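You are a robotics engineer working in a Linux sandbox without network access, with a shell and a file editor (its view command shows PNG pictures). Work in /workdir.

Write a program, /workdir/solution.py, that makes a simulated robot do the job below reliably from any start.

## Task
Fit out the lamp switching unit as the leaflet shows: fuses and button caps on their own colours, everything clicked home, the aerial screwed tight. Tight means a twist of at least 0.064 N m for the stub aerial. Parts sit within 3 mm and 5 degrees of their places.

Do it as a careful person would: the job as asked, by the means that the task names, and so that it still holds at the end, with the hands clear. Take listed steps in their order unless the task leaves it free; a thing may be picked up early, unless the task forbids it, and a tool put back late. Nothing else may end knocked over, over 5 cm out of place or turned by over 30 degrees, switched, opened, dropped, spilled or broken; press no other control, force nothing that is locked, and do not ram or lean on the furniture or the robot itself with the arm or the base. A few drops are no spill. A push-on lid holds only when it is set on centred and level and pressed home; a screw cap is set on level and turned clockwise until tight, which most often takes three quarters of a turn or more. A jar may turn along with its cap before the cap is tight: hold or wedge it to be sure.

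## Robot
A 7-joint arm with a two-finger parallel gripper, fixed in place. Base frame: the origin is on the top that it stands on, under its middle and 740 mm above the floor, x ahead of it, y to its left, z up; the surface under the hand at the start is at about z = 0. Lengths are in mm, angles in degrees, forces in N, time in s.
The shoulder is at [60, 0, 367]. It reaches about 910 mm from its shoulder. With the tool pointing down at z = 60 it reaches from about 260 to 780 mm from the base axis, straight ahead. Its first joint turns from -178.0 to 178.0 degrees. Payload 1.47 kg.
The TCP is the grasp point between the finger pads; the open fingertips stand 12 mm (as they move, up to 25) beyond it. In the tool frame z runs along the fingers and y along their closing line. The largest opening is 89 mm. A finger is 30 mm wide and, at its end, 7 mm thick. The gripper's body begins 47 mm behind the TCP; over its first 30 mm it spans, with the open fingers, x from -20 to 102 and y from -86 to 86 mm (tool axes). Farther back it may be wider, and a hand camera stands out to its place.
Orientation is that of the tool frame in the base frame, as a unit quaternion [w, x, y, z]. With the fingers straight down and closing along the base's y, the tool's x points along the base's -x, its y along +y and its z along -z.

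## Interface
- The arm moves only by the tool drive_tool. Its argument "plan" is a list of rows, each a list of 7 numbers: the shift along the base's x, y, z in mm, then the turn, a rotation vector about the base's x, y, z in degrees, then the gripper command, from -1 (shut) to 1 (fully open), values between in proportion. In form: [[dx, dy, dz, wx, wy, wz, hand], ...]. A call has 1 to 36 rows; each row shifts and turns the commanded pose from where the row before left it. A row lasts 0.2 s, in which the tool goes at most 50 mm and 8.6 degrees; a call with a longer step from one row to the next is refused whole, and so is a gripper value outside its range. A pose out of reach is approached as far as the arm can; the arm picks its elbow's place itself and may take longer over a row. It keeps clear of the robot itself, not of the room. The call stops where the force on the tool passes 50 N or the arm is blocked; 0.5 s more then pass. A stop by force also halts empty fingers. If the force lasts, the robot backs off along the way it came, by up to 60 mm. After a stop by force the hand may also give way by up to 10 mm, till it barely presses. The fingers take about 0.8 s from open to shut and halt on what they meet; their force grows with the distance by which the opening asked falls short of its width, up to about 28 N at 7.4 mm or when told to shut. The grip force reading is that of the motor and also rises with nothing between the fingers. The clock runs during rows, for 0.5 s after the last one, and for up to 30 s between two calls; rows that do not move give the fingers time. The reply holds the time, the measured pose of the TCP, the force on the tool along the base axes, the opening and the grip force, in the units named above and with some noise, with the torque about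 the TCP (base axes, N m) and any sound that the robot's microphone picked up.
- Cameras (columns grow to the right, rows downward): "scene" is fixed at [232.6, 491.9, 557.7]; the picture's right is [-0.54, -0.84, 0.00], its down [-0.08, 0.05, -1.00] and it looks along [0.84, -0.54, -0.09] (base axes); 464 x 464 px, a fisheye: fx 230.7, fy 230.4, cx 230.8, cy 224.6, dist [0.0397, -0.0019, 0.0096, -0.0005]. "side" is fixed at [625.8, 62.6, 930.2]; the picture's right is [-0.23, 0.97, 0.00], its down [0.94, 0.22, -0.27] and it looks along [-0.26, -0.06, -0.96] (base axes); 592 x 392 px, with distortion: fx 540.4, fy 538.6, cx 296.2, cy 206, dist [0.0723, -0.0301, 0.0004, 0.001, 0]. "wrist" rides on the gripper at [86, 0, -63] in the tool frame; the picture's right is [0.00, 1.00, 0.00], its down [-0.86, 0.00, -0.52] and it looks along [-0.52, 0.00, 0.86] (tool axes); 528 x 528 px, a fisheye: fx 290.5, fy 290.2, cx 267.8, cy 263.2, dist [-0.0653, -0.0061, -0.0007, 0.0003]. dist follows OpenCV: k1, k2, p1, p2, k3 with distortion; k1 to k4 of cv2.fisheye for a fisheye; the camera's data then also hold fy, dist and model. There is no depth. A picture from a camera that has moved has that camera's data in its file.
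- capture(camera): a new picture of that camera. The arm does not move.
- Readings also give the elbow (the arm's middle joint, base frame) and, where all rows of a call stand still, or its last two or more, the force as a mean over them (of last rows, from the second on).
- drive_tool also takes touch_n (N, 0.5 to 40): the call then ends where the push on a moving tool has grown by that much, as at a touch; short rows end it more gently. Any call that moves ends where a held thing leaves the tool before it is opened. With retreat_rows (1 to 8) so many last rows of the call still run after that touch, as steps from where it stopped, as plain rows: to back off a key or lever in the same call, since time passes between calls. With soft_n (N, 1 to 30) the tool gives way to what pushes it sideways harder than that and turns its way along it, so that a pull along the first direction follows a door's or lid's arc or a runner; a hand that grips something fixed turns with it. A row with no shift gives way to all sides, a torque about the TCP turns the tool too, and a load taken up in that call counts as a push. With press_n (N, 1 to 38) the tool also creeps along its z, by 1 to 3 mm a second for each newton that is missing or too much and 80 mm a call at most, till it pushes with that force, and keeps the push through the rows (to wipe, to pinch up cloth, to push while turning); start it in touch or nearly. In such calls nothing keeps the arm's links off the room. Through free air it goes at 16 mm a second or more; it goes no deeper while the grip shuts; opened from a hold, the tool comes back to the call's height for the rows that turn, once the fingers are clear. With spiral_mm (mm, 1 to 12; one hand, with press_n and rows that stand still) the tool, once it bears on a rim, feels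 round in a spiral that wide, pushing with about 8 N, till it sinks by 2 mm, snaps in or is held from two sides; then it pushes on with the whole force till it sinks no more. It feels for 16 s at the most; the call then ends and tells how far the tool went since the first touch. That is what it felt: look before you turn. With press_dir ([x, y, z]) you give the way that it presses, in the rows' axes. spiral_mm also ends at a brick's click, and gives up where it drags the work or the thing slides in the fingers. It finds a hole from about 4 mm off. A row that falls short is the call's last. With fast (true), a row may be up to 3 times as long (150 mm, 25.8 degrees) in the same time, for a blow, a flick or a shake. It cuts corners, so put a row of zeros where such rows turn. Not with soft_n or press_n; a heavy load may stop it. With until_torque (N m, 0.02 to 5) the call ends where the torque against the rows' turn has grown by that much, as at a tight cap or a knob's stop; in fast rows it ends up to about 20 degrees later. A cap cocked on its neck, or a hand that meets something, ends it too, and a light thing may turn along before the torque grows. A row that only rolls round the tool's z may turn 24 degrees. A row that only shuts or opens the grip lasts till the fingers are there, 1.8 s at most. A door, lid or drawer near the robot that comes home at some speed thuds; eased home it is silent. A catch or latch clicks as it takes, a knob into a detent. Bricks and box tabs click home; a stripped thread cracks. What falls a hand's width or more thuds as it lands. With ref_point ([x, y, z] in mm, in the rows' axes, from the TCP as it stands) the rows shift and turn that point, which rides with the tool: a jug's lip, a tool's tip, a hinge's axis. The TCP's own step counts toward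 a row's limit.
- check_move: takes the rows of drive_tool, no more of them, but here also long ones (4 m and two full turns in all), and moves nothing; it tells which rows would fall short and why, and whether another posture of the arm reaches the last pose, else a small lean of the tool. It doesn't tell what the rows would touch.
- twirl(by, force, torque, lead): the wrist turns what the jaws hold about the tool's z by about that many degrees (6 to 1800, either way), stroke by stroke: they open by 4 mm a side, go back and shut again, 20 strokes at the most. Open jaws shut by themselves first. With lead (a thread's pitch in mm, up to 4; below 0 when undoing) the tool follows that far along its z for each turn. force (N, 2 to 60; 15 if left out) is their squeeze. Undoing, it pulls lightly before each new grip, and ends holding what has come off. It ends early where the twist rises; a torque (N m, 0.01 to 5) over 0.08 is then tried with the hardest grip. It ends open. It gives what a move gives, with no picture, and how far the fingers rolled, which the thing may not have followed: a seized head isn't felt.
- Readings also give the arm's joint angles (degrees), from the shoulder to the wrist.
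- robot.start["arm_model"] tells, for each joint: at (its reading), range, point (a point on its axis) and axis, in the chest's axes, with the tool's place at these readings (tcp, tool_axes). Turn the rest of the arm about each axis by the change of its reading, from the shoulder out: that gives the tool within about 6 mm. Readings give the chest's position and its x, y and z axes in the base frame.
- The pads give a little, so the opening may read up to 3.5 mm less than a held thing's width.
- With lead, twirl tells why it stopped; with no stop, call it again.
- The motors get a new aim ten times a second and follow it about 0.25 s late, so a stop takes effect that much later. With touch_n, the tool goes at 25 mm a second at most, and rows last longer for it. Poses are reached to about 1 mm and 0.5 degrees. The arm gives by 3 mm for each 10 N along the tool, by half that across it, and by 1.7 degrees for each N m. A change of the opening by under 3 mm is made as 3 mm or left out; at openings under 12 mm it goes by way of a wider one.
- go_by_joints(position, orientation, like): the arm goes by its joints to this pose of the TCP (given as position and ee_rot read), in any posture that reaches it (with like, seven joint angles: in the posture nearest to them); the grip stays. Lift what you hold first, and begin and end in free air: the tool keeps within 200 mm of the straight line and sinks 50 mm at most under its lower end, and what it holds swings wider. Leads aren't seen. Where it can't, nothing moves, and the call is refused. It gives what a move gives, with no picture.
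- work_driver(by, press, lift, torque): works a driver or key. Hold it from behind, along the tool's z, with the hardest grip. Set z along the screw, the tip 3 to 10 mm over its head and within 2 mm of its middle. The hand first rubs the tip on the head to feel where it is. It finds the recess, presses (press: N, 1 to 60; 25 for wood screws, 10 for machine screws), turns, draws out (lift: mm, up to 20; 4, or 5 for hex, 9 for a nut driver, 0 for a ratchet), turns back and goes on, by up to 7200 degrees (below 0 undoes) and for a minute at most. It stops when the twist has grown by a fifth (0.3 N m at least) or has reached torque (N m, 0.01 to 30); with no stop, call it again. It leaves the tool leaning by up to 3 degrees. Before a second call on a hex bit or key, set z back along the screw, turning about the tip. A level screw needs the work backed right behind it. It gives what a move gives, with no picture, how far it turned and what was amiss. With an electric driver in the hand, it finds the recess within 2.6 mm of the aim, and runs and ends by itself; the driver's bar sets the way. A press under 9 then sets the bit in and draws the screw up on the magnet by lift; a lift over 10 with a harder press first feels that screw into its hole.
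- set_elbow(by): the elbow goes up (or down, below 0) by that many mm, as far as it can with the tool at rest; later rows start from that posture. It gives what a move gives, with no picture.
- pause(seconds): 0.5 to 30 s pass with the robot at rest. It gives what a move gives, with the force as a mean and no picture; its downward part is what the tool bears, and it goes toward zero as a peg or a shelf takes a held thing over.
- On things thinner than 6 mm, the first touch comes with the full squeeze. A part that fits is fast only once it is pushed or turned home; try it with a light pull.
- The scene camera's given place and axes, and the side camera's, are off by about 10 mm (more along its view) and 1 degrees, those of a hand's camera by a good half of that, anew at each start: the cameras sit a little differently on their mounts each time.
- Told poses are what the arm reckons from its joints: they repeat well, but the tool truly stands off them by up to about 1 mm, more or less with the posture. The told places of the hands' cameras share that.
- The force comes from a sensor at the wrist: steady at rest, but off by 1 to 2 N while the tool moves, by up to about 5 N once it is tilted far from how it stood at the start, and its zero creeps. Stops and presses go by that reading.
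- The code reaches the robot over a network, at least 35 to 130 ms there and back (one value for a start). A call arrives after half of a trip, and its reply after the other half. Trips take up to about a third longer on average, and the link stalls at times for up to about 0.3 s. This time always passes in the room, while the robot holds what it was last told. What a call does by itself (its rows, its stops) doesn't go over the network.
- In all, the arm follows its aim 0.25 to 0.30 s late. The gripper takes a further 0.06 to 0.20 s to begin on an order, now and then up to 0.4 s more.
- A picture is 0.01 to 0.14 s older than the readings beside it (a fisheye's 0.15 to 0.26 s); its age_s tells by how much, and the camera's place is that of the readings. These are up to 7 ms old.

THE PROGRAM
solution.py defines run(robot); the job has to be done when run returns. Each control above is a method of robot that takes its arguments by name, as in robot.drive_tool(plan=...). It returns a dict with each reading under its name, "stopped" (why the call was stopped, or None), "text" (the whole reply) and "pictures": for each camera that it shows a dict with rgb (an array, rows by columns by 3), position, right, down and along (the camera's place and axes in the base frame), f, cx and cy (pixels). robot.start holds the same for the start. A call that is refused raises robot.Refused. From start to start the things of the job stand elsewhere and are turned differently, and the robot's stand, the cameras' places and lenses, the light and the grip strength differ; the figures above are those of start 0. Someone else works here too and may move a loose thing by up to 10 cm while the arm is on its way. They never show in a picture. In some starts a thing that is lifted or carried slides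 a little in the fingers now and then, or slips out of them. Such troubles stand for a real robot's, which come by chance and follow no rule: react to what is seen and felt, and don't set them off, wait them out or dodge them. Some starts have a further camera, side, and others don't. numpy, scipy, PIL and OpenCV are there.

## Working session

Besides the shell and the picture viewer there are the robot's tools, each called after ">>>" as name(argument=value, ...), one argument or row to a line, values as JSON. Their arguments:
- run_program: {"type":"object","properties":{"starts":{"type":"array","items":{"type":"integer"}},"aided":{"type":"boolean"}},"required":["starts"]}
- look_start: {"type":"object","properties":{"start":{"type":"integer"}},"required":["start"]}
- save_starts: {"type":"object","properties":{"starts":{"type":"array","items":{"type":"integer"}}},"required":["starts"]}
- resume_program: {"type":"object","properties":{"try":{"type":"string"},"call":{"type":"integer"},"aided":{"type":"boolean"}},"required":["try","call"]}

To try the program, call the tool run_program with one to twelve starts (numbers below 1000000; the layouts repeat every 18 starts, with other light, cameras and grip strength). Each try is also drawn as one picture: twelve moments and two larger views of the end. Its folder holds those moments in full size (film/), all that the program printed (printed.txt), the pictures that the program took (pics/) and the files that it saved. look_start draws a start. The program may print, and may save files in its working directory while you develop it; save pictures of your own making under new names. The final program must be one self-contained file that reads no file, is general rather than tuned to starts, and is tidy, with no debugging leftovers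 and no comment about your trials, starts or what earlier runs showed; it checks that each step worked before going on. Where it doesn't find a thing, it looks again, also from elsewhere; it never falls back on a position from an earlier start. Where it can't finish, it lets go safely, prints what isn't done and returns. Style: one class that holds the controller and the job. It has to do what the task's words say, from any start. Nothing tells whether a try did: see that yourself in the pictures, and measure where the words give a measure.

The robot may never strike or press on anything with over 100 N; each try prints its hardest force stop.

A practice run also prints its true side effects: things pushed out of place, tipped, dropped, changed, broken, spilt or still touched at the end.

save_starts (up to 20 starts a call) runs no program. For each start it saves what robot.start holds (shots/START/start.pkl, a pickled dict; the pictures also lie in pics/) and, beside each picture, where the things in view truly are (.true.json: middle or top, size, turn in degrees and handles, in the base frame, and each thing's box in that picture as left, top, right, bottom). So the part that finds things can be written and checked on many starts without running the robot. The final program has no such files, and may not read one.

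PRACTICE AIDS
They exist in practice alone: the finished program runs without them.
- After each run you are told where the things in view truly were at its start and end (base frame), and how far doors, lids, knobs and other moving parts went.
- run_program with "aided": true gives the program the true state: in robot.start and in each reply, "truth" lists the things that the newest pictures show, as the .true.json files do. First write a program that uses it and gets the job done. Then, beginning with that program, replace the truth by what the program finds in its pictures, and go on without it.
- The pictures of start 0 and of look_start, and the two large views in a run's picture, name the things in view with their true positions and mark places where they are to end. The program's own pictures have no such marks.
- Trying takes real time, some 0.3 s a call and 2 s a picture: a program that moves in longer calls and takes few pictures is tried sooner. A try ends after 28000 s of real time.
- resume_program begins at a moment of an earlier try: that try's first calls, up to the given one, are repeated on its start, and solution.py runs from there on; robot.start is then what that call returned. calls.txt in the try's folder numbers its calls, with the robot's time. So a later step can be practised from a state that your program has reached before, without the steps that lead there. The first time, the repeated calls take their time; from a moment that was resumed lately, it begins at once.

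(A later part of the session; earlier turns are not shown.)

```bash
cd /workdir && ./build.sh src/dev_tail.py && cat src/a_geom.py src/b_models.py
```

```text
"""Fit out the lamp switching unit: fuses, button caps, relays, radio board, aerial.

All lengths are in mm, angles in degrees and poses are 4 x 4 matrices. Things are modelled as
sets of convex solids, which serve both to find them in the wrist camera's pictures and to keep
the arm clear of them.
"""
import itertools
from contextlib import suppress
from functools import lru_cache
from operator import itemgetter
from types import SimpleNamespace as Record

import cv2
import numpy as np
from scipy.spatial.transform import Rotation

X, Y, Z = np.eye(3)

# Per material: its usual colour; the ends of the stretch of chroma (red less green, blue less
# the two) that it covers from washed out to full; the scatter across it; its range of log light.
LOOKS = dict(
    table=((80, 107, 141), (-0.066, 0.12), (-0.088, 0.158), 0.014, (-1.4, 0.5)),
    green=((35, 90, 55), (-0.07, 0), (-0.38, -0.025), 0.025, (-1.8, 0.4)),
    black=((24, 24, 28), (0, 0), (-0.025, 0.085), 0.028, (-4, -0.75)),
    socket=((24, 24, 28), (0, 0), (-0.025, 0.085), 0.35, (-4, -0.7)),
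    finger=((28, 29, 33), (0, 0), (-0.025, 0.085), 0.028, (-4, -0.75)),
    blue=((35, 75, 185), (-0.075, 0.23), (-0.15, 0.52), 0.028, (-1.8, 0.6)),
    white=((205, 205, 210), (0, 0), (-0.022, 0.055), 0.018, (-0.15, 1.5)),
    orange=((200, 95, 40), (0.12, -0.115), (0.39, -0.39), 0.028, (-1.6, 0.6)),
    purple=((115, 55, 165), (0.045, 0.095), (0.2, 0.34), 0.025, (-1.8, 0.7)),
    red=((180, 35, 42), (0.11, -0.045), (0.68, -0.31), 0.025, (-1.8, 0.7)),
    yellow=((205, 180, 45), (0.02, -0.12), (0.078, -0.46), 0.02, (-1.2, 0.9)),
    brass=((160, 125, 45), (0.03, -0.1), (0.135, -0.43), 0.028, (-1.8, 0.7)),
    grey=((150, 150, 156), (0, 0), (-0.025, 0.055), 0.018, (-0.9, 1.5)),
    metal=((140, 140, 146), (0, 0), (-0.02, 0.05), 0.025, (-0.5, 1.5)),
    rack=((85, 85, 92), (0, 0), (-0.025, 0.06), 0.018, (-2.5, 0.6)))
MATERIALS = list(LOOKS) + ['other']
PALETTE = np.array([look[0] for look in LOOKS.values()] + [(0, 0, 0)], float)
TABLE, FINGER, OTHER = map(MATERIALS.index, ('table', 'finger', 'other'))


# ---------------------------------------------------------------- poses

def spin(axis, degrees=1.0):
    return Rotation.from_rotvec(np.multiply(axis, degrees), degrees=True).as_matrix()


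def turn_between(start, end):
    """Rotation vector, in the outer axes, that takes one pose's orientation to another's."""
    return Rotation.from_matrix(end[:3, :3] @ start[:3, :3].T).as_rotvec(degrees=True)


def pose(axes=np.eye(3), place=(0, 0, 0)):
    result = np.eye(4)
    result[:3, :3], result[:3, 3] = axes, place
    return result


def shifted(frame, shift):
    return pose(frame[:3, :3], frame[:3, 3] + shift)


def inverse(frame):
    return pose(frame[:3, :3].T, -frame[:3, :3].T @ frame[:3, 3])


def carry(frame, points):
    return np.asarray(points, float) @ np.swapaxes(frame[..., :3, :3], -1, -2) + (
        frame[:3, 3] if frame.ndim == 2 else frame[..., None, :3, 3])


def twist(six):
    return pose(spin(six[3:]), six[:3])


def length(vectors):
    return np.linalg.norm(vectors, axis=-1)


def unit_length(vectors):
    return vectors / (length(vectors)[..., None] + 1e-12)


def bearing(vector):
    return np.degrees(np.arctan2(vector[1], vector[0]))


def toward(heading):
    return spin(Z, heading) @ X


def facing(heading, tilt):
    """Tool axes with the camera's side toward heading, raised by tilt from pointing down."""
    return spin(Z, heading) @ spin(Y, -tilt) @ np.diag([1.0, -1.0, -1.0])


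# ---------------------------------------------------------------- convex solids

def prism(material, outline, low, high, at=(0, 0), taper=1.0):
    outline = np.asarray(outline, float)
    rings = [np.c_[outline * scale + at, np.full(len(outline), z)]
             for scale, z in ((1.0, low), (taper, high))]
    return material, np.vstack(rings)


def block(material, width, depth, low, high, at=(0, 0)):
    outline = np.array([[1, -1], [1, 1], [-1, 1], [-1, -1]]) * [width / 2, depth / 2]
    return prism(material, outline, low, high, at)


def span(material, xs, ys, zs):
    return block(material, np.ptp(xs), np.ptp(ys), min(zs), max(zs), (np.mean(xs), np.mean(ys)))


def drum(material, diameter, low, high, at=(0, 0), taper=1.0, sides=24):
    angles = np.arange(sides) * 2 * np.pi / sides
    return prism(material, np.c_[np.cos(angles), np.sin(angles)] * diameter / 2, low, high, at,
                 taper)


def moved(solid, frame):
    return solid[0], carry(frame, solid[1])


def shape(solids, step=2.0):
    """Face planes, edges and evenly spread surface samples of a set of convex solids."""
    normals, centres, firsts, edges, samples = [], [], [], [], []
    for index, (_, corners) in enumerate(solids):
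        n, first = len(corners) // 2, len(normals)
        firsts.append(first)
        faces = [corners[:n][::-1], corners[n:]]
        for i in range(n):
            j = (i + 1) % n
            faces.append(corners[[i, j, n + j, n + i]])
            edges += [(corners[i], corners[j], first, first + 2 + i, index),
                      (corners[n + i], corners[n + j], first + 1, first + 2 + i, index),
                      (corners[j], corners[n + j], first + 2 + i, first + 2 + j, index)]
        for face in faces:
            middle = face.mean(0)
            here, there = face - middle, np.roll(face, -1, 0) - middle
            areas = length(np.cross(here, there)) / 2
            normals.append(unit_length(np.cross(here, there).sum(0)))
            centres.append(middle)
            count = max(1, round(areas.sum() / step ** 2))
            order = np.arange(count) + 0.5
            sector = order / count * len(face)
            k, part = sector.astype(int), (sector % 1)[:, None]
            reach = np.sqrt((order * 0.618034 + 0.19) % 1)[:, None] * (count > 1)
            points = middle + reach * (here[k] * (1 - part) + there[k] * part)
            samples += [(p, normals[-1], areas.sum() / count, index) for p in points]
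    form = Record(solids=solids, materials=np.array([MATERIALS.index(s[0]) for s in solids]),
                  normals=np.array(normals), centres=np.array(centres), firsts=firsts,
                  levels=np.sum(np.multiply(normals, centres), 1),
                  faces=[slice(a, b) for a, b in zip(firsts, firsts[1:] + [None])],
                  corners=np.vstack([s[1] for s in solids]),
                  edges=[np.array(column) for column in zip(*edges)])
    samples = [np.array(column) for column in zip(*samples)]
    bare = distance(form, samples[0] + 0.02 * samples[1]) > 0
    form.points, form.outward, form.areas, form.owner = (column[bare] for column in samples)
    return form


def distance(form, points):
    """Distance of points from a shape; below zero inside, and a little short off its edges."""
    heights = points @ form.normals.T - form.levels
    return np.maximum.reduceat(heights, form.firsts, axis=-1).min(-1)


def outline_points(solids, step):
    """Points along all edges of the solids, and a coarser scatter over their faces."""
    form = shape(solids, 1.5 * step)
    along = [np.linspace(a, b, int(length(b - a) / step) + 2) for a, b in zip(*form.edges[:2])]
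    return np.unique(np.round(np.vstack(along + [form.points]), 1), axis=0)


def cast(scene, origin, rays):
    """Range and material of the first solid that each ray meets among the scene's things."""
    ranges = np.full(len(rays), np.inf)
    materials = np.full(len(rays), TABLE)
    for thing in scene:
        form, eye = thing.form, carry(inverse(thing.frame), origin)
        local = rays @ thing.frame[:3, :3]
        gaps = form.levels - form.normals @ eye
        for (material, corners), faces in zip(form.solids, form.faces):
            sights = unit_length(corners - eye)
            ahead = unit_length(sights.sum(0))
            cone = (sights @ ahead).min()
            near = np.flatnonzero(local @ ahead >= (cone if cone > 0 else -1))
            slopes = form.normals[faces] @ local[near].T
            crossings = gaps[faces, None] / np.where(slopes == 0, 1e-12, slopes)
            enter = np.where(slopes < 0, crossings, 0).max(0)
            leave = np.where(slopes >= 0, crossings, ranges[near]).min(0)
            hit = (enter > 0) & (enter < np.minimum(leave, ranges[near]))
            ranges[near[hit]], materials[near[hit]] = enter[hit], MATERIALS.index(material)
    return ranges, materials


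# ---------------------------------------------------------------- what things look like

FUSE_COLOURS = ('purple', 'red', 'yellow')
CAP_COLOURS = ('blue', 'white', 'orange')
COLUMNS = (-82.0, -24.0, 34.0)
FUSE_ROW, CAP_ROW, RELAY_ROW = -9.0, -45.0, 32.0
RADIO_AT, JACK_AT = (88.0, -25.0), (88.0, 45.0)
BOARD = 8.0

# Per kind of part: the height of its underside when home and as it first meets its socket; how
# much of it the fingers leave free, and what may be added to that; their height over the bench
# and their lean where it is picked up lying; how far short of home it may be let go, and at what
# cost; the push that it is given while held.
FITS = dict(
    fuse=Record(home=7.6, mouth=17.5, free=15.0, spare=(0, 1), lift=0.1, lean=31,
                shorts=((0, 0), (2.8, 6), (4.2, 10)), push=18),
    cap=Record(home=14.5, mouth=20.4, free=4.0, spare=(0, 1.5, 4), lift=2.0, lean=33,
               shorts=((0, 0), (1.5, 3)), push=15),
    relay=Record(home=8.1, mouth=16.0, free=22.5, spare=(0, 1.5, 4), lift=2.5, lean=37,
                 shorts=((0, 0), (3.5, 3)), push=20),
    radio=Record(home=8.3, mouth=14.0, free=3.5, spare=(0, 1.5), lift=2.0, lean=33,
                 shorts=((0, 0), (1.6, 3)), push=22),
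    aerial=Record(home=14.4, mouth=21.5, free=15.5, spare=(0, 1.5, 4), lift=2.5, lean=37,
                  shorts=((3.1, 0),), push=7))
ROUND, TOPPLING, BLADED = ('cap', 'aerial'), ('fuse', 'aerial'), ('fuse', 'relay')


@lru_cache(maxsize=None)
def part_shape(kind, colour):
    """A part upright as it is fitted, the origin in the middle of its underside."""
    if kind == 'fuse':
        solids = [block(colour, 19, 5.1, 6.8, 19.5)]
        solids += [block('metal', 5.1, 0.8, 0, 6.8, (side * 4.7, 0)) for side in (-1, 1)]
    elif kind == 'cap':
        solids = [drum(colour, 20, 0, 13, taper=0.89, sides=32)]
    elif kind == 'relay':
        solids = [block('black', 28, 21, 0, 8.5), block('blue', 28, 21, 8.5, 35)]
    elif kind == 'radio':
        solids = [block('black', 19.5, 31.5, 0, 7), block('red', 24, 40, 7, 8.6),
                  block('metal', 15.4, 16, 8.6, 12, (0, 6.5)),
                  block('black', 7.3, 7.3, 8.6, 9.6, (0, -10.4))]
    elif kind == 'rack':
        solids = [block('rack', 150, 26, 0, 3)]
        solids += [block('rack', 24.7, 10.7, 3, 13, (x, 0)) for x in (-46, 0, 46)]
    else:
        solids = [drum('brass', 14, 0, 9), drum('black', 12.8, 9, 25, taper=0.96),
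                  drum('black', 12.3, 25, 52, taper=0.65), drum('black', 8, 52, 54, taper=0.7)]
    return shape(solids, dict(relay=3, radio=2.5, rack=4).get(kind, 1.8))


@lru_cache(maxsize=None)
def unit_shape(pads=('other',) * 3, discs=('other',) * 3, fitted=()):
    """The unit, its x axis toward the radio's end, with any printed colours and fitted parts."""
    solids = [block('green', 234, 150, 0, BOARD)]
    for side in (-1, 1):
        solids += [block('grey', 243, 2.5, 0, 13.2, (0, side * 78.25)),
                   block('grey', 2.5, 159, 0, 13.2, (side * 120.25, 0)),
                   block('other', 238, 2, 0, BOARD, (0, side * 76)),
                   block('other', 2, 154, 0, BOARD, (side * 118, 0)),
                   block('other', 18, 27, 0, 3, (side * 131, 0))]
    for x, pad, disc in zip(COLUMNS, pads, discs):
        solids += [block(pad, 36, 16.1, BOARD, BOARD + 0.4, (x, FUSE_ROW)),
                   drum(disc, 29.8, BOARD, BOARD + 0.4, (x, CAP_ROW), sides=32),
                   block('socket', 24.7, 10.4, BOARD, 17.5, (x, FUSE_ROW)),
                   block('socket', 33.3, 26.1, BOARD, 15.2, (x, RELAY_ROW)),
                   block('socket', 13.2, 13.2, BOARD, 14.3, (x, CAP_ROW)),
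                   drum('other', 7, 14.3, 20, (x, CAP_ROW), sides=8),
                   block('other', 22, 10, BOARD, 20, (x, 65.5)),
                   block('other', 50, 9, BOARD, BOARD + 0.1, (x, -67.5))]
    solids += [block('socket', 24.8, 36.5, BOARD, 13.3, RADIO_AT),
               drum('other', 10, BOARD, 11, JACK_AT, sides=6),
               drum('brass', 6.2, 11, 19.5, JACK_AT, sides=12)]
    for kind, colour, place in fitted:
        solids += [moved(solid, pose(place=place)) for solid in part_shape(kind, colour).solids]
    return shape(solids, 6.0)


def seats_of(pads, discs):
    """The unit's seats in the leaflet's order; rise is how far a part in one stands above home."""
    rows = (('fuse', pads, FUSE_ROW), ('cap', discs, CAP_ROW), ('relay', ['blue'] * 3, RELAY_ROW))
    seats = [(kind, colour, (x, y)) for kind, colours, y in rows
             for colour, x in zip(colours, COLUMNS)]
    seats += [('radio', 'red', RADIO_AT), ('aerial', 'brass', JACK_AT)]
    return [Record(kind=kind, colour=colour, form=part_shape(kind, colour), rise=None, fast=False,
                   place=at + (FITS[kind].home,), doubted=[], tried=[], spots=[], presses=0)
            for kind, colour, at in seats]


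def fingertip(gap):
    """How far the fingertips stand beyond the TCP at an opening."""
    return np.sqrt(55 ** 2 - (gap / 2 - 9) ** 2) - 30.04


def finger_solids(gap):
    solids = []
    for side in (-1, 1):
        for material, half, corner, ys, (front, back) in (
                ('finger', 15, 2, (0, 2), (1.2, 32)), ('finger', 16, 2.3, (2, 7), (0.2, 32)),
                ('finger', 8, 0.1, (7, 13.8), (11, 40)), ('other', 15, 0.1, (0, 22), (32, 60)),
                ('other', 11, 0.1, (0, 43), (48, 85))):
            tip, root = fingertip(gap) - front, fingertip(gap) - back
            profile = [(half, root), (half, tip - corner), (half - corner, tip),
                       (corner - half, tip), (-half, tip - corner), (-half, root)]
            solids.append(moved(prism(material, profile, *sorted(side * (gap / 2 + np.array(ys)))),
                                pose(spin(X, 90))))
    return solids


BODY_SOLIDS = [span('other', (-32, 33), (-56, 56), (-150, -45)),
               span('other', (-61, -32), (-28, 28), (-125, -81)),
               span('other', (33, 80), (-18, 18), (-150, -85)),
               moved(block('other', 24, 32, -33, 0),
                     pose(spin(Y, -31.2), (86, 0, -70)))]
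HANDFUL = shape([span('other', (-30, 30), (-25, 25), (-15, 50))], 40)
STAND = shape([span('other', (-135, 136), (-130, 220), (63, 100)),
               drum('other', 250, 0, 63, sides=20),
               drum('other', 220, 100, 150, sides=12),
               drum('other', 150, 100, 430, (60, 0), sides=12),
               drum('other', 120, 100, 900, (-100, 160), sides=8)], 100)
LEAFLET, LEAFLET_FACE = (
    shape([moved(prism(material, profile, -half, half), pose(np.array([Y, Z, X]).T))], 30)
    for material, profile, half in (('other', [(-100, 0), (102, 0), (54, 273)], 215),
                                    ('white', [(-94, 2), (-93, 2), (56, 266)], 210)))
LEAFLET_FOOT, LEAFLET_SLOPE = np.array([0, -94, 2.0]), unit_length(np.array([0, 150, 264.0]))
DRAWINGS = ((-153, 192), (-51, 192), (51, 192), (153, 192), (-160, 62), (-65, 35), (52, 70),
            (153, 65))


@lru_cache(maxsize=None)
def hand_points(gap):
    """Surface points of the fingers and of the rest of the hand, in the tool's frame."""
    solids = finger_solids(gap)
    return (outline_points([s for s in solids if s[0] == 'finger'], 4),
            outline_points([s for s in solids if s[0] == 'other'] + BODY_SOLIDS, 14))


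@lru_cache(maxsize=None)
def hand_shape(gap):
    return shape(finger_solids(gap) + BODY_SOLIDS[:1], 40)
```

```bash
cd /workdir && cat src/c_edges.py src/d_find.py
```

```text
# ---------------------------------------------------------------- the fisheye on the wrist

def camera_pose(picture):
    axes = np.array([picture['right'], picture['down'], picture['along']], float).T
    return pose(Rotation.from_matrix(axes).as_matrix(), picture['position'])


def make_view(picture, tool, gap, mount):
    """A picture with its lens, the pose of the hand and the corrected pose of the camera."""
    angles = np.linspace(0, 1.3, 600)
    told = camera_pose(picture)
    return Record(raw=np.asarray(picture['rgb'], np.uint8), told=told, camera=told @ mount,
                  focal=np.array([picture['f'], picture['fy']]), angles=angles,
                  centre=np.array([picture['cx'], picture['cy']]),
                  lens=np.append(np.asarray(picture['dist'])[::-1], 1),
                  hand=Record(form=hand_shape(round(gap, 1)), frame=tool), load=[])


def bent(view, angles):
    return angles * np.polyval(view.lens, angles * angles)


def project(view, points):
    local = (points - view.camera[:3, 3]) @ view.camera[:3, :3]
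    radius = np.hypot(local[..., 0], local[..., 1]) + 1e-9
    angles = np.minimum(np.arctan2(radius, local[..., 2]), view.angles[-1])
    return local[..., :2] * (bent(view, angles) / radius)[..., None] * view.focal + view.centre


def rays_through(view, pixels):
    flat = (pixels - view.centre) / view.focal
    angles = np.interp(length(flat), bent(view, view.angles), view.angles)[..., None]
    local = np.concatenate([unit_length(flat) * np.sin(angles), np.cos(angles)], -1)
    return local @ view.camera[:3, :3].T


def on_plane(view, pixels, height):
    rays, eye = rays_through(view, pixels), view.camera[:3, 3]
    return eye + rays * (height - eye[2]) / np.minimum(rays[..., 2:], -1e-3)


def in_frame(view, pixels, border=0):
    size = np.array(view.rgb.shape[1::-1])
    return (((pixels >= border) & (pixels <= size - 1 - border)).all(-1)
            & (length(pixels - view.centre) < 0.52 * size[0] - border))


# ---------------------------------------------------------------- fitting outlines

def outline(view, thing, scene):
    """Points on a thing's visible edges, their normals in the picture and their contrast."""
    form, frame, eye = thing.form, thing.frame, view.camera[:3, 3]
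    starts, ends, left, right, owner = form.edges
    front = form.normals @ carry(inverse(frame), eye) > form.levels
    shade = 0.5 + 0.5 * (form.normals @ frame[2, :3]).clip(0)
    crease = front[left] & front[right] & (abs(shade[left] - shade[right]) > 0.3)
    chosen = np.flatnonzero(((front[left] != front[right]) | crease)
                            & (form.materials[owner] != OTHER))
    starts, ends = carry(frame, starts), carry(frame, ends)
    spans = length(project(view, starts[chosen]) - project(view, ends[chosen]))
    counts = np.clip(np.round(spans / 2.5), 1, 30).astype(int)
    edge, spans = np.repeat(chosen, counts), np.repeat(spans, counts)
    share = np.concatenate([(np.arange(n) + 0.5) / n for n in counts])
    runs, crease, own = (ends - starts)[edge], crease[edge], form.materials[owner[edge]]
    inner, outer = np.where(front[left], [left, right], [right, left])[:, edge]
    points = starts[edge] + share[:, None] * runs
    sights, ranges, pixels = unit_length(points - eye), length(points - eye), project(view, points)

    outward = unit_length(np.cross(sights, runs))
    widths = [((points - carry(frame, form.centres[face])) * outward).sum(1)
              / ranges * view.focal[0] for face in (inner, outer)]
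    outward *= np.sign(widths[0])[:, None]
    probes = np.vstack([sights + outward * step / view.focal[0] for step in (-2, -0.3, 0.3, 2.2)])
    met, seen = (column.reshape(4, -1) for column in cast(scene, eye, probes))
    contrast = (PALETTE[seen[2]] * np.where(crease, shade[outer], 0.8)[:, None]
                - PALETTE[own] * shade[inner, None]) @ (np.eye(3) - 0.2)
    good = ((seen[0] == own) & (seen[1] == own) & (seen[2] == seen[3]) & (seen[2] != OTHER)
            & (met[1:3].min(0) > ranges - 4) & (length(contrast) > 18)
            & ((seen[2] == own) == crease) & (~crease | (np.abs(widths).min(0) > 1.5))
            & ((spans < 12) | (abs(share - 0.5) < 0.5 - 2 / spans.clip(1)))
            & (spans > 0.5) & in_frame(view, pixels, 6))
    normals = unit_length(project(view, points + 1e-3 * runs) - pixels)[:, ::-1] * [1, -1]
    normals *= np.sign((normals * (project(view, points + outward / 10) - pixels)).sum(1))[:, None]
    return Record(points=points[good], pixels=pixels[good], normals=normals[good],
                  contrast=unit_length(contrast[good]), owner=owner[edge][good])


def edge_offsets(view, line, reach):
    """How far, in pixels, the picture's edges lie outside an outline, and how plain they are."""
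    steps = np.arange(-reach - 4, reach + 4.01, 0.25)
    places = line.pixels[:, None] + steps[:, None] * line.normals[:, None]
    along = line.normals[:, None, ::-1] * [1, -1]
    profile = np.mean([cv2.remap(view.rgb, (places + side * along).astype(np.float32), None,
                                 cv2.INTER_LINEAR) for side in (-1, 0, 1)], 0) / 255
    rise = ((profile[:, 8:] - profile[:, :-8]) @ (np.eye(3) - 0.2) * line.contrast[:, None]).sum(2)
    liking = np.exp(-0.5 * (steps[4:-4] / (1.2 * reach)) ** 2) * (abs(steps[4:-4]) <= reach)
    best, rows = (rise * liking).argmax(1) + 4, np.arange(len(rise))
    light = profile[rows[:, None], best[:, None] + np.arange(-9, 10)] ** 2.2
    inner, outer = light[:, :2].mean(1), light[:, -2:].mean(1)
    mixed = ((light.mean(1) - inner) * (outer - inner)).sum(1) / (length(outer - inner) ** 2 + 1e-9)
    fine = (0.5 - mixed) * 19 / 4
    plain = np.clip(rise[rows, best - 4] / 0.08, 0, 1) * (abs(fine) < 1.3)
    return steps[best] + fine.clip(-2, 2), plain


def edge_terms(view, thing, scene, reach):
    """An outline with its offsets and their change, per mm, as its points move in the room."""
    line = outline(view, thing, scene)
    line.offsets, line.weights = (edge_offsets(view, line, reach) if len(line.points)
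                                  else np.zeros((2, 0)))
    line.slopes = np.stack([((project(view, line.points + 0.01 * axis) - line.pixels)
                             * line.normals).sum(1) / 0.01 for axis in np.eye(3)], 1)
    return line


def levers(line, frame):
    """Change of the offsets with a shift and turn of the outline along a frame's own axes."""
    turns = np.radians(np.cross(line.points - frame[:3, 3], line.slopes))
    return np.hstack([line.slopes @ frame[:3, :3], turns @ frame[:3, :3]])


def joined(lines):
    return (np.concatenate([line.offsets for line in lines]),
            np.concatenate([line.weights for line in lines]))


def robust_step(slopes, offsets, weights, drift, spread, reach):
    """The step that best meets the offsets, stray ones aside, and the spread of the unknowns."""
    step = np.zeros(len(spread))
    for _ in range(8):
        misses = (offsets - slopes @ step) / max(0.3, reach / 5)
        trust = weights / (1 + misses ** 2) / (0.6 * max(1, reach / 3)) ** 2
        normal = slopes.T @ (slopes * trust[:, None]) + np.diag(1 / np.square(spread))
        step = np.linalg.solve(normal, slopes.T @ (trust * offsets) - drift / np.square(spread))
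    return step


def refine(views, thing, others, spread, reaches, axes=np.eye(3)):
    """Fit a thing's frame to its outlines; gives the share of them that the pictures bear out.

    spread limits the three shifts and three turns along the given axes, about the thing's middle.
    """
    drift, support = np.zeros(6), 0.0
    for reach in reaches:
        lines = [edge_terms(view, thing, [thing, view.hand] + view.load + others, reach)
                 for view in views]
        offsets, weights = joined(lines)
        if len(offsets) < 8:
            return 0.0
        pivot = pose(axes, middle_of(thing))
        slopes = np.vstack([levers(line, pivot) for line in lines])
        step = robust_step(slopes, offsets, weights, drift, spread, reach)
        thing.frame, drift = pivot @ twist(step) @ inverse(pivot) @ thing.frame, drift + step
        support = np.mean(weights * (abs(offsets - slopes @ step) < 1))
    return support


def middle_of(thing):
    corners = thing.form.corners
    return carry(thing.frame, (corners.min(0) + corners.max(0)) / 2)


def calibrate(views, unit, mount, reaches):
    """Fit the camera's mount together with the unit, allowing for the arm's small errors."""
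    spread = np.concatenate([[6, 6, 6, 0.7, 0.7, 0.7], [20, 20, 0.5, 0.1, 0.1, 10]]
                            + [[0.4, 0.4, 0.4, 0.06, 0.06, 0.06]] * len(views))
    drift = np.zeros(len(spread))
    for reach in reaches:
        lines = [edge_terms(view, unit, [unit, view.hand], reach) for view in views]
        slopes = []
        for index, (view, line) in enumerate(zip(views, lines)):
            rows = np.zeros((len(line.points), len(views) + 2, 6))
            rows[:, 0], rows[:, 1] = -levers(line, view.camera), levers(line, unit.frame)
            rows[:, index + 2] = levers(line, view.hand.frame)
            slopes.append(rows.reshape(-1, len(spread)))
        step = robust_step(np.vstack(slopes), *joined(lines), drift, spread, reach)
        mount, unit.frame = mount @ twist(step[:6]), unit.frame @ twist(step[6:12])
        drift[:12] += step[:12]
        for view in views:
            view.camera = view.told @ mount
    return mount


# ---------------------------------------------------------------- finding things by colour

AKIN = dict.fromkeys(('yellow', 'brass', 'orange'), ('yellow', 'brass', 'orange'))
RESTS = dict(fuse=[spin(X, 90), spin(Y, 90), spin(X, 180), np.eye(3)],
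             cap=[np.eye(3), spin(X, 90), spin(X, 180)],
             relay=[spin(X, 90), np.eye(3), spin(Y, 90), spin(X, 180)],
             radio=[np.eye(3), spin(X, 180), spin(Y, 75), spin(Y, -75)],
             aerial=[spin(X, 94), np.eye(3)], rack=[np.eye(3)])


def chroma_of(rgb):
    total = rgb.sum(-1) + 15
    return ((rgb[..., 0] - rgb[..., 1]) / total,
            (rgb[..., 2] - (rgb[..., 0] + rgb[..., 1]) / 2) / total, total)


def colour_balance(pictures):
    """Gains that give the bench top, the commonest bluish colour in view, its usual hue."""
    rgb = np.vstack([cv2.blur(np.asarray(p, np.float32), (3, 3))[::3, ::3].reshape(-1, 3)
                     for p in pictures])
    chroma, usual = np.stack(chroma_of(rgb)[:2], 1), chroma_of(PALETTE[TABLE])[:2]
    cells, index, counts = np.unique(np.round(chroma / 0.015), axis=0, return_inverse=True,
                                     return_counts=True)
    peak = np.argmax(counts * np.exp(-0.5 * (length(cells * 0.015 - usual) / 0.05) ** 2))
    near = length(chroma - chroma[index.ravel() == peak].mean(0)) < 0.025
    gains = PALETTE[TABLE] / np.median(rgb[near], 0)
    return (gains / gains.mean()).astype(np.float32)


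def read_colours(view, balance):
    """Balance a view and work out how well each pixel suits each material."""
    view.rgb = view.raw * balance
    red, blue, total = chroma_of(cv2.GaussianBlur(view.rgb, (0, 0), 0.7))
    misses = []
    for _, (a, b), (c, d), scatter, _ in LOOKS.values():
        share = np.clip(((red - a) * (c - a) + (blue - b) * (d - b))
                        / ((c - a) ** 2 + (d - b) ** 2), 0, 1)
        misses.append(((red - a - share * (c - a)) ** 2 + (blue - b - share * (d - b)) ** 2)
                      / scatter ** 2)
    bench = total[misses[TABLE] < 2]
    level = float(np.median(bench)) if len(bench) > 3000 else 343.0
    view.rgb *= 343 / level
    light = np.log(total / level)
    view.suits = np.array([np.exp(-0.5 * (miss + ((light - light.clip(*look[4])) / 0.2) ** 2))
                           for miss, look in zip(misses, LOOKS.values())], np.float16)
    view.floor = view.suits[TABLE]


def forget(view, hiding):
    """Start explaining a view afresh, knowing only what hides the bench."""
    grid = np.dstack(np.indices(view.floor.shape)[::-1])
    view.rays = rays_through(view, grid[::2, ::2].reshape(-1, 2) + 0.5).astype(np.float32)
    view.open = in_frame(view, grid, 2)
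    view.open[int(view.centre[1] + 0.53 * view.focal[1]):] = False
    view.ground = view.floor.copy()
    explain(view, [view.hand, Record(form=STAND, frame=np.eye(4))] + hiding)


def explain(view, things):
    """Take the pixels that known things account for out of the search for new ones."""
    seen = cast(things, view.camera[:3, 3], view.rays)[1].reshape(view.open[::2, ::2].shape)
    for material in set(np.unique(seen)) - {TABLE}:
        covered = cv2.resize(cv2.dilate((seen == material).astype(np.uint8), np.ones((3, 3))),
                             view.open.shape[::-1], interpolation=cv2.INTER_NEAREST) > 0
        if material in (FINGER, OTHER):
            view.open &= ~covered
        else:
            view.ground[covered] = np.maximum(view.ground[covered], view.suits[material][covered])


def pixels_of(view, points):
    """Row and column of the pixels that show the points, and whether the view is open there."""
    pixels = project(view, points)
    columns, rows = np.moveaxis(np.round(pixels).astype(int), -1, 0)
    where = rows.clip(0, view.open.shape[0] - 1), columns.clip(0, view.open.shape[1] - 1)
    return where, view.open[where] & in_frame(view, pixels)


def likeness(views, form, frames, thinning=1):
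    """For each frame: the pixels' net vote for the shape lying so, their count, the share seen."""
    keep = np.flatnonzero(form.materials[form.owner] != OTHER)[::thinning]
    points, materials = carry(frames, form.points[keep]), form.materials[form.owner[keep]]
    outward = form.outward[keep] @ frames[:, :3, :3].swapaxes(1, 2)
    votes, count, whole = np.zeros((3, len(frames)))
    for view in views:
        sights = view.camera[:3, 3] - points
        sizes = ((outward * sights).sum(-1).clip(0) / length(sights) ** 3
                 * form.areas[keep] * thinning * view.focal.prod())
        where, shown = pixels_of(view, points)
        odds = view.suits[(materials,) + where] - np.maximum(view.ground[where], 0.25)
        votes += (sizes * shown * odds).sum(1)
        count += (sizes * shown).sum(1)
        whole += sizes.sum(1)
    return votes, count + 1e-6, count / (whole + 1e-6)


def agreement(views, thing):
    votes, count, _ = likeness(views, thing.form, thing.frame[None], 2)
    return votes[0] / count[0]


def is_plain(part, least):
    """Whether a part's colours and outlines, taken together, bear out where it is thought to be."""
    return part.match + part.support > least and min(part.match, part.support) > 0.1


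def climb(score, frame, pivot, spread, rounds=4, axes=np.eye(3)):
    """Improve a frame by trying ever smaller shifts and turns along the given axes."""
    random = np.random.default_rng(0)
    for scale in 0.55 ** np.arange(rounds):
        steps = random.normal(size=(50, 6)) * spread * scale
        steps[0] = 0
        about = pose(axes, carry(frame, pivot))
        moves = np.tile(np.eye(4), (len(steps), 1, 1))
        moves[:, :3, :3], moves[:, :3, 3] = spin(steps[:, 3:]), steps[:, :3]
        frames = about @ moves @ inverse(about) @ frame
        scores = score(frames)
        frame = frames[scores.argmax()]
    return scores.max(), frame


def broad(mask, cells):
    """The parts of a mask that are at least so many cells wide."""
    return cv2.morphologyEx(mask.astype(np.uint8), cv2.MORPH_OPEN, np.ones((cells, cells)))


def blobs(view, colour, least, most):
    """Pixels at the middles of unexplained patches of a colour, within a range of sizes in mm2."""
    mask = (view.suits[MATERIALS.index(colour)] - view.ground > 0.35) & view.open
    _, _, stats, middles = cv2.connectedComponentsWithStats(mask.astype(np.uint8))
    places, eye = on_plane(view, middles[1:], 5), view.camera[:3, 3]
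    areas = stats[1:, 4] * length(places - eye) ** 2 / view.focal.prod()
    return middles[1:][(areas > least) & (areas < most) & (stats[1:, 4] > 7)
                       & (length(places - eye) < 800) & (length(places) < 1000)]


def surround(views, place, radius):
    """The share of a ring round a place that is bench top or otherwise accounted for."""
    ring = place + radius * toward(np.arange(0, 360, 10)[:, None])
    looks = [(view,) + pixels_of(view, ring) for view in views]
    return 1 - (sum(((view.ground[where] < 0.25) & shown).sum() for view, where, shown in looks)
                / max(12, sum(shown.sum() for _, _, shown in looks)))


def views_of(views, place, most=3):
    showing = [view for view in views if pixels_of(view, place)[1]]
    return sorted(showing, key=lambda view: length(view.camera[:3, 3] - place))[:most]


def resting(form, axes, support=0.0):
    """The frame of a shape that lies turned so on a level support, its origin over zero."""
    return pose(axes, Z * (support - (form.corners @ axes[2]).min()))


def heart_of(form, colour):
    """The middle of those surfaces of a shape that have a colour."""
    own = form.materials[form.owner] == MATERIALS.index(colour)
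    return np.average(form.points[own], 0, form.areas[own])


def lay(views, pixel, kind, colour, supports, spread):
    """The ways for a part to lie so that its colour shows at a pixel of the first view.

    There is one for each side that it may rest on, the likeliest first.
    """
    def score(frames):
        return likeness(views, form, frames, 2)[0]

    def best_on(axes, support):
        frames = yaws @ resting(form, axes, support)
        hearts = carry(frames, heart[None])[:, 0]
        frames[:, :3, 3] += on_plane(views[0], pixel, hearts[0, 2]) - hearts
        rounds = 5 if max(spread) > 8 else 3
        return climb(score, frames[score(frames).argmax()], heart, spread, rounds)

    form = part_shape(kind, colour)
    heart, yaws = heart_of(form, colour), pose_stack(spin(Z * np.arange(0, 360, 15)[:, None]))
    found = []
    for axes in RESTS[kind]:
        votes, frame = max((best_on(axes, support) for support in supports), key=itemgetter(0))
        found.append(Record(kind=kind, colour=colour, form=form, frame=frame, views=views,
                            votes=votes - 0.08 * abs(votes) * bool(found)))
    return sorted(found, key=lambda part: -part.votes)


def pose_stack(axes):
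    frames = np.tile(np.eye(4), (len(axes), 1, 1))
    frames[:, :3, :3] = axes
    return frames


def find_parts(views, kinds, supports, wanted=lambda place: True):
    """Parts in unexplained patches; where readings compete for a patch, the best one gets it."""
    guesses = []
    for kind, colour in kinds:
        sizes, radius, slide = ((500, 6000), 90, 12) if kind == 'rack' else ((20, 1800), 42, 2.5)
        seeds = [(view, pixel, on_plane(view, pixel, 7)) for view in views
                 for pixel in blobs(view, colour, *sizes)]
        done = []
        for view, pixel, place in sorted(seeds, key=lambda s: length(s[0].camera[:3, 3] - s[2])):
            if any(length(place - other) < 18 for other in done) or not wanted(place):
                continue
            showing = [view] + [other for other in views_of(views, place) if other is not view][:2]
            if surround(showing, place, radius) > 0.6:
                done.append(place)
                guesses += lay(showing, pixel, kind, colour, supports(place),
                               (slide, slide, 0, 0, 0, 7))[:1]
    found = []
    for guess in sorted(guesses, key=lambda guess: -guess.votes):
        votes, count, _ = likeness(guess.views, guess.form, guess.frame[None])
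        guess.match = votes[0] / count[0]
        if guess.match > 0.15 and votes[0] > max(10, 0.5 * guess.votes):
            found.append(guess)
            for view in views:
                explain(view, [guess])
    return found


def find_unit(views, form):
    """The frame at which the unit best suits the large green patches, and how well."""
    yaws = pose_stack(spin(Z * np.arange(0, 360, 12)[:, None]))
    shifts = [(x, y, 0) for x in range(-60, 61, 20) for y in range(-60, 61, 20)]
    places = [on_plane(view, pixel, BOARD) for view in views
              for pixel in blobs(view, 'green', 4000, 50000)]
    best, done = (0.0, None), []
    for place in places:
        if any(length(place - other) < 50 for other in done):
            continue
        done.append(place)
        showing = views_of(views, place)
        frames = np.vstack([pose(place=place * [1, 1, 0] + shift) @ yaws for shift in shifts])
        for first in frames[np.argsort(-likeness(showing, form, frames, 13)[0])[:3]]:
            for axes in (np.eye(3), spin(Z, 180)):
                _, frame = climb(lambda tried: likeness(showing, form, tried, 3)[0],
                                 first @ pose(axes), 0 * Z, [8, 8, 0, 0, 0, 4])
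                votes, count, seen = likeness(showing, form, frame[None])
                match = votes[0] / count[0] * min(1, seen[0] / 0.5)
                best = max(best, (match, frame), key=itemgetter(0))
    return best


def on_leaflet(places):
    """Points of the leaflet's face, from how far across it and up from its foot they lie."""
    return LEAFLET_FOOT + np.array(list(places), float) @ [X, LEAFLET_SLOPE]


def in_front(view, frames):
    """Whether the camera is on the printed side of the leaflet at each frame."""
    sights = view.camera[:3, 3] - carry(frames, LEAFLET_FOOT[None])[:, 0]
    return (sights * (frames[:, :3, :3] @ np.cross(X, LEAFLET_SLOPE))).sum(1) > 20


def find_leaflet(views, wanted=lambda frame: True):
    """The frame at which the leaflet's white margin and green drawings show best, and how well."""
    margin = [(x, 0) for x in np.linspace(-195, 195, 14)]
    margin += [(x, up) for x in (-210, 210) for up in np.linspace(10, 250, 9)]
    sides = np.repeat(np.eye(3), [14, 9, 9], 0)
    probes = [on_leaflet(margin + step * sides @ [(0, 1), (1, 0), (-1, 0)]) for step in (16, -16)]
    probes.append(on_leaflet((x + aside, up) for x, up in DRAWINGS for aside in (-20, 0, 20)))
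    tints = [[cv2.blur(view.suits[MATERIALS.index(material)].astype(np.float32), (size, size))
              for material, size in (('grey', 3), ('green', 7))] for view in views]

    def score(frames):
        edges = ink = 0
        for view, (white, green) in zip(views, tints):
            (inner, shown), (outer, also), (drawn, too) = (
                pixels_of(view, carry(frames, points)) for points in probes)
            paper = np.maximum(white[inner], green[inner])
            votes = paper * (0.3 + view.floor[outer]) - view.floor[inner] - 0.3
            edges = edges + (votes * shown * also) @ sides * in_front(view, frames)[:, None]
            ink = ink + ((green[drawn].clip(0, 0.4) - 0.1) * too).sum(1) * in_front(view, frames)
        return np.minimum(edges.sum(1) + 2 * edges.min(1) + 5 * ink, 15 * ink)

    frames = []
    for view in views:
        bench = broad(view.floor > 0.3, 5)
        for contour in cv2.findContours(bench, cv2.RETR_LIST, cv2.CHAIN_APPROX_NONE)[0]:
            if len(contour) > 150:
                rim = on_plane(view, contour[::5, 0].astype(float), 0)
                for place, run in zip(rim, np.roll(rim, 4, 0) - np.roll(rim, -4, 0)):
                    frames += [pose(spin(Z, bearing(side * run)), place) @ pose(place=-LEAFLET_FOOT)
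                               for side in (-1, 1) if 200 < length(place) < 1100]
    frames = np.array(list(filter(wanted, frames)))
    if not len(frames):
        return 0.0, None
    return max((climb(score, first, LEAFLET_FOOT, [12, 12, 0, 0, 0, 3], 5)
                for first in frames[np.argsort(-score(frames))[:8]]), key=itemgetter(0))


def leaflet_misfit(view, frame):
    """How many points show bench where the leaflet should be, or paper just off its foot."""
    face = on_leaflet(itertools.product(range(-190, 191, 20), (22, 45, 70)))
    before = [(x, -ahead, 0) for x in range(-190, 191, 20) for ahead in (115, 135)]
    beside = on_leaflet(itertools.product((-270, -250, -230, 230, 250, 270), (10, 20, 30)))
    misfit = 0
    for points, material in ((face, 'table'), (before, 'white'), (beside, 'white')):
        points = carry(frame, points)
        where, shown = pixels_of(view, points)
        shown &= length(points - view.camera[:3, 3]) < 550
        misfit += (shown & (view.suits[MATERIALS.index(material)][where] > 0.5)).sum()
    return misfit * in_front(view, frame[None])[0]


def refit_leaflet(views, leaflet):
    face = Record(form=LEAFLET_FACE, frame=leaflet.frame)
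    refine(views, face, [], [10, 10, 0.01, 0.01, 0.01, 3], (10, 6, 3))
    leaflet.frame = face.frame


def showing(view, part, others):
    """The share of a part's unhidden surface that has its own colour in a view."""
    form, eye = part.form, view.camera[:3, 3]
    sights = carry(part.frame, form.points) - eye
    sizes = -(form.outward @ part.frame[:3, :3].T * unit_length(sights)).sum(1) * form.areas
    unhidden = cast([part, view.hand] + others, eye, unit_length(sights))[0] > length(sights) - 0.1
    sizes = sizes.clip(0) * unhidden
    suits = view.suits[(form.materials[form.owner],) + pixels_of(view, eye + sights)[0]]
    return sizes @ suits / (sizes.sum() + 1)


def standing_height(view, seat, home, unit):
    """How far above its home a part shows in its socket, or None if it isn't there."""
    fit, best = FITS[seat.kind], (0.15, None)
    for rise in np.arange(0, fit.mouth - fit.home + 1, 2):
        part = Record(form=seat.form, frame=shifted(home, rise * Z))
        support = refine([view], part, [unit], [0.15, 0.15, 2, 0.5, 0.5, 0.3], (3, 2, 2))
        score = support * showing(view, part, [unit])
        if score > best[0]:
            best = score, float((part.frame - home)[2, 3])
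    return best[1]
```

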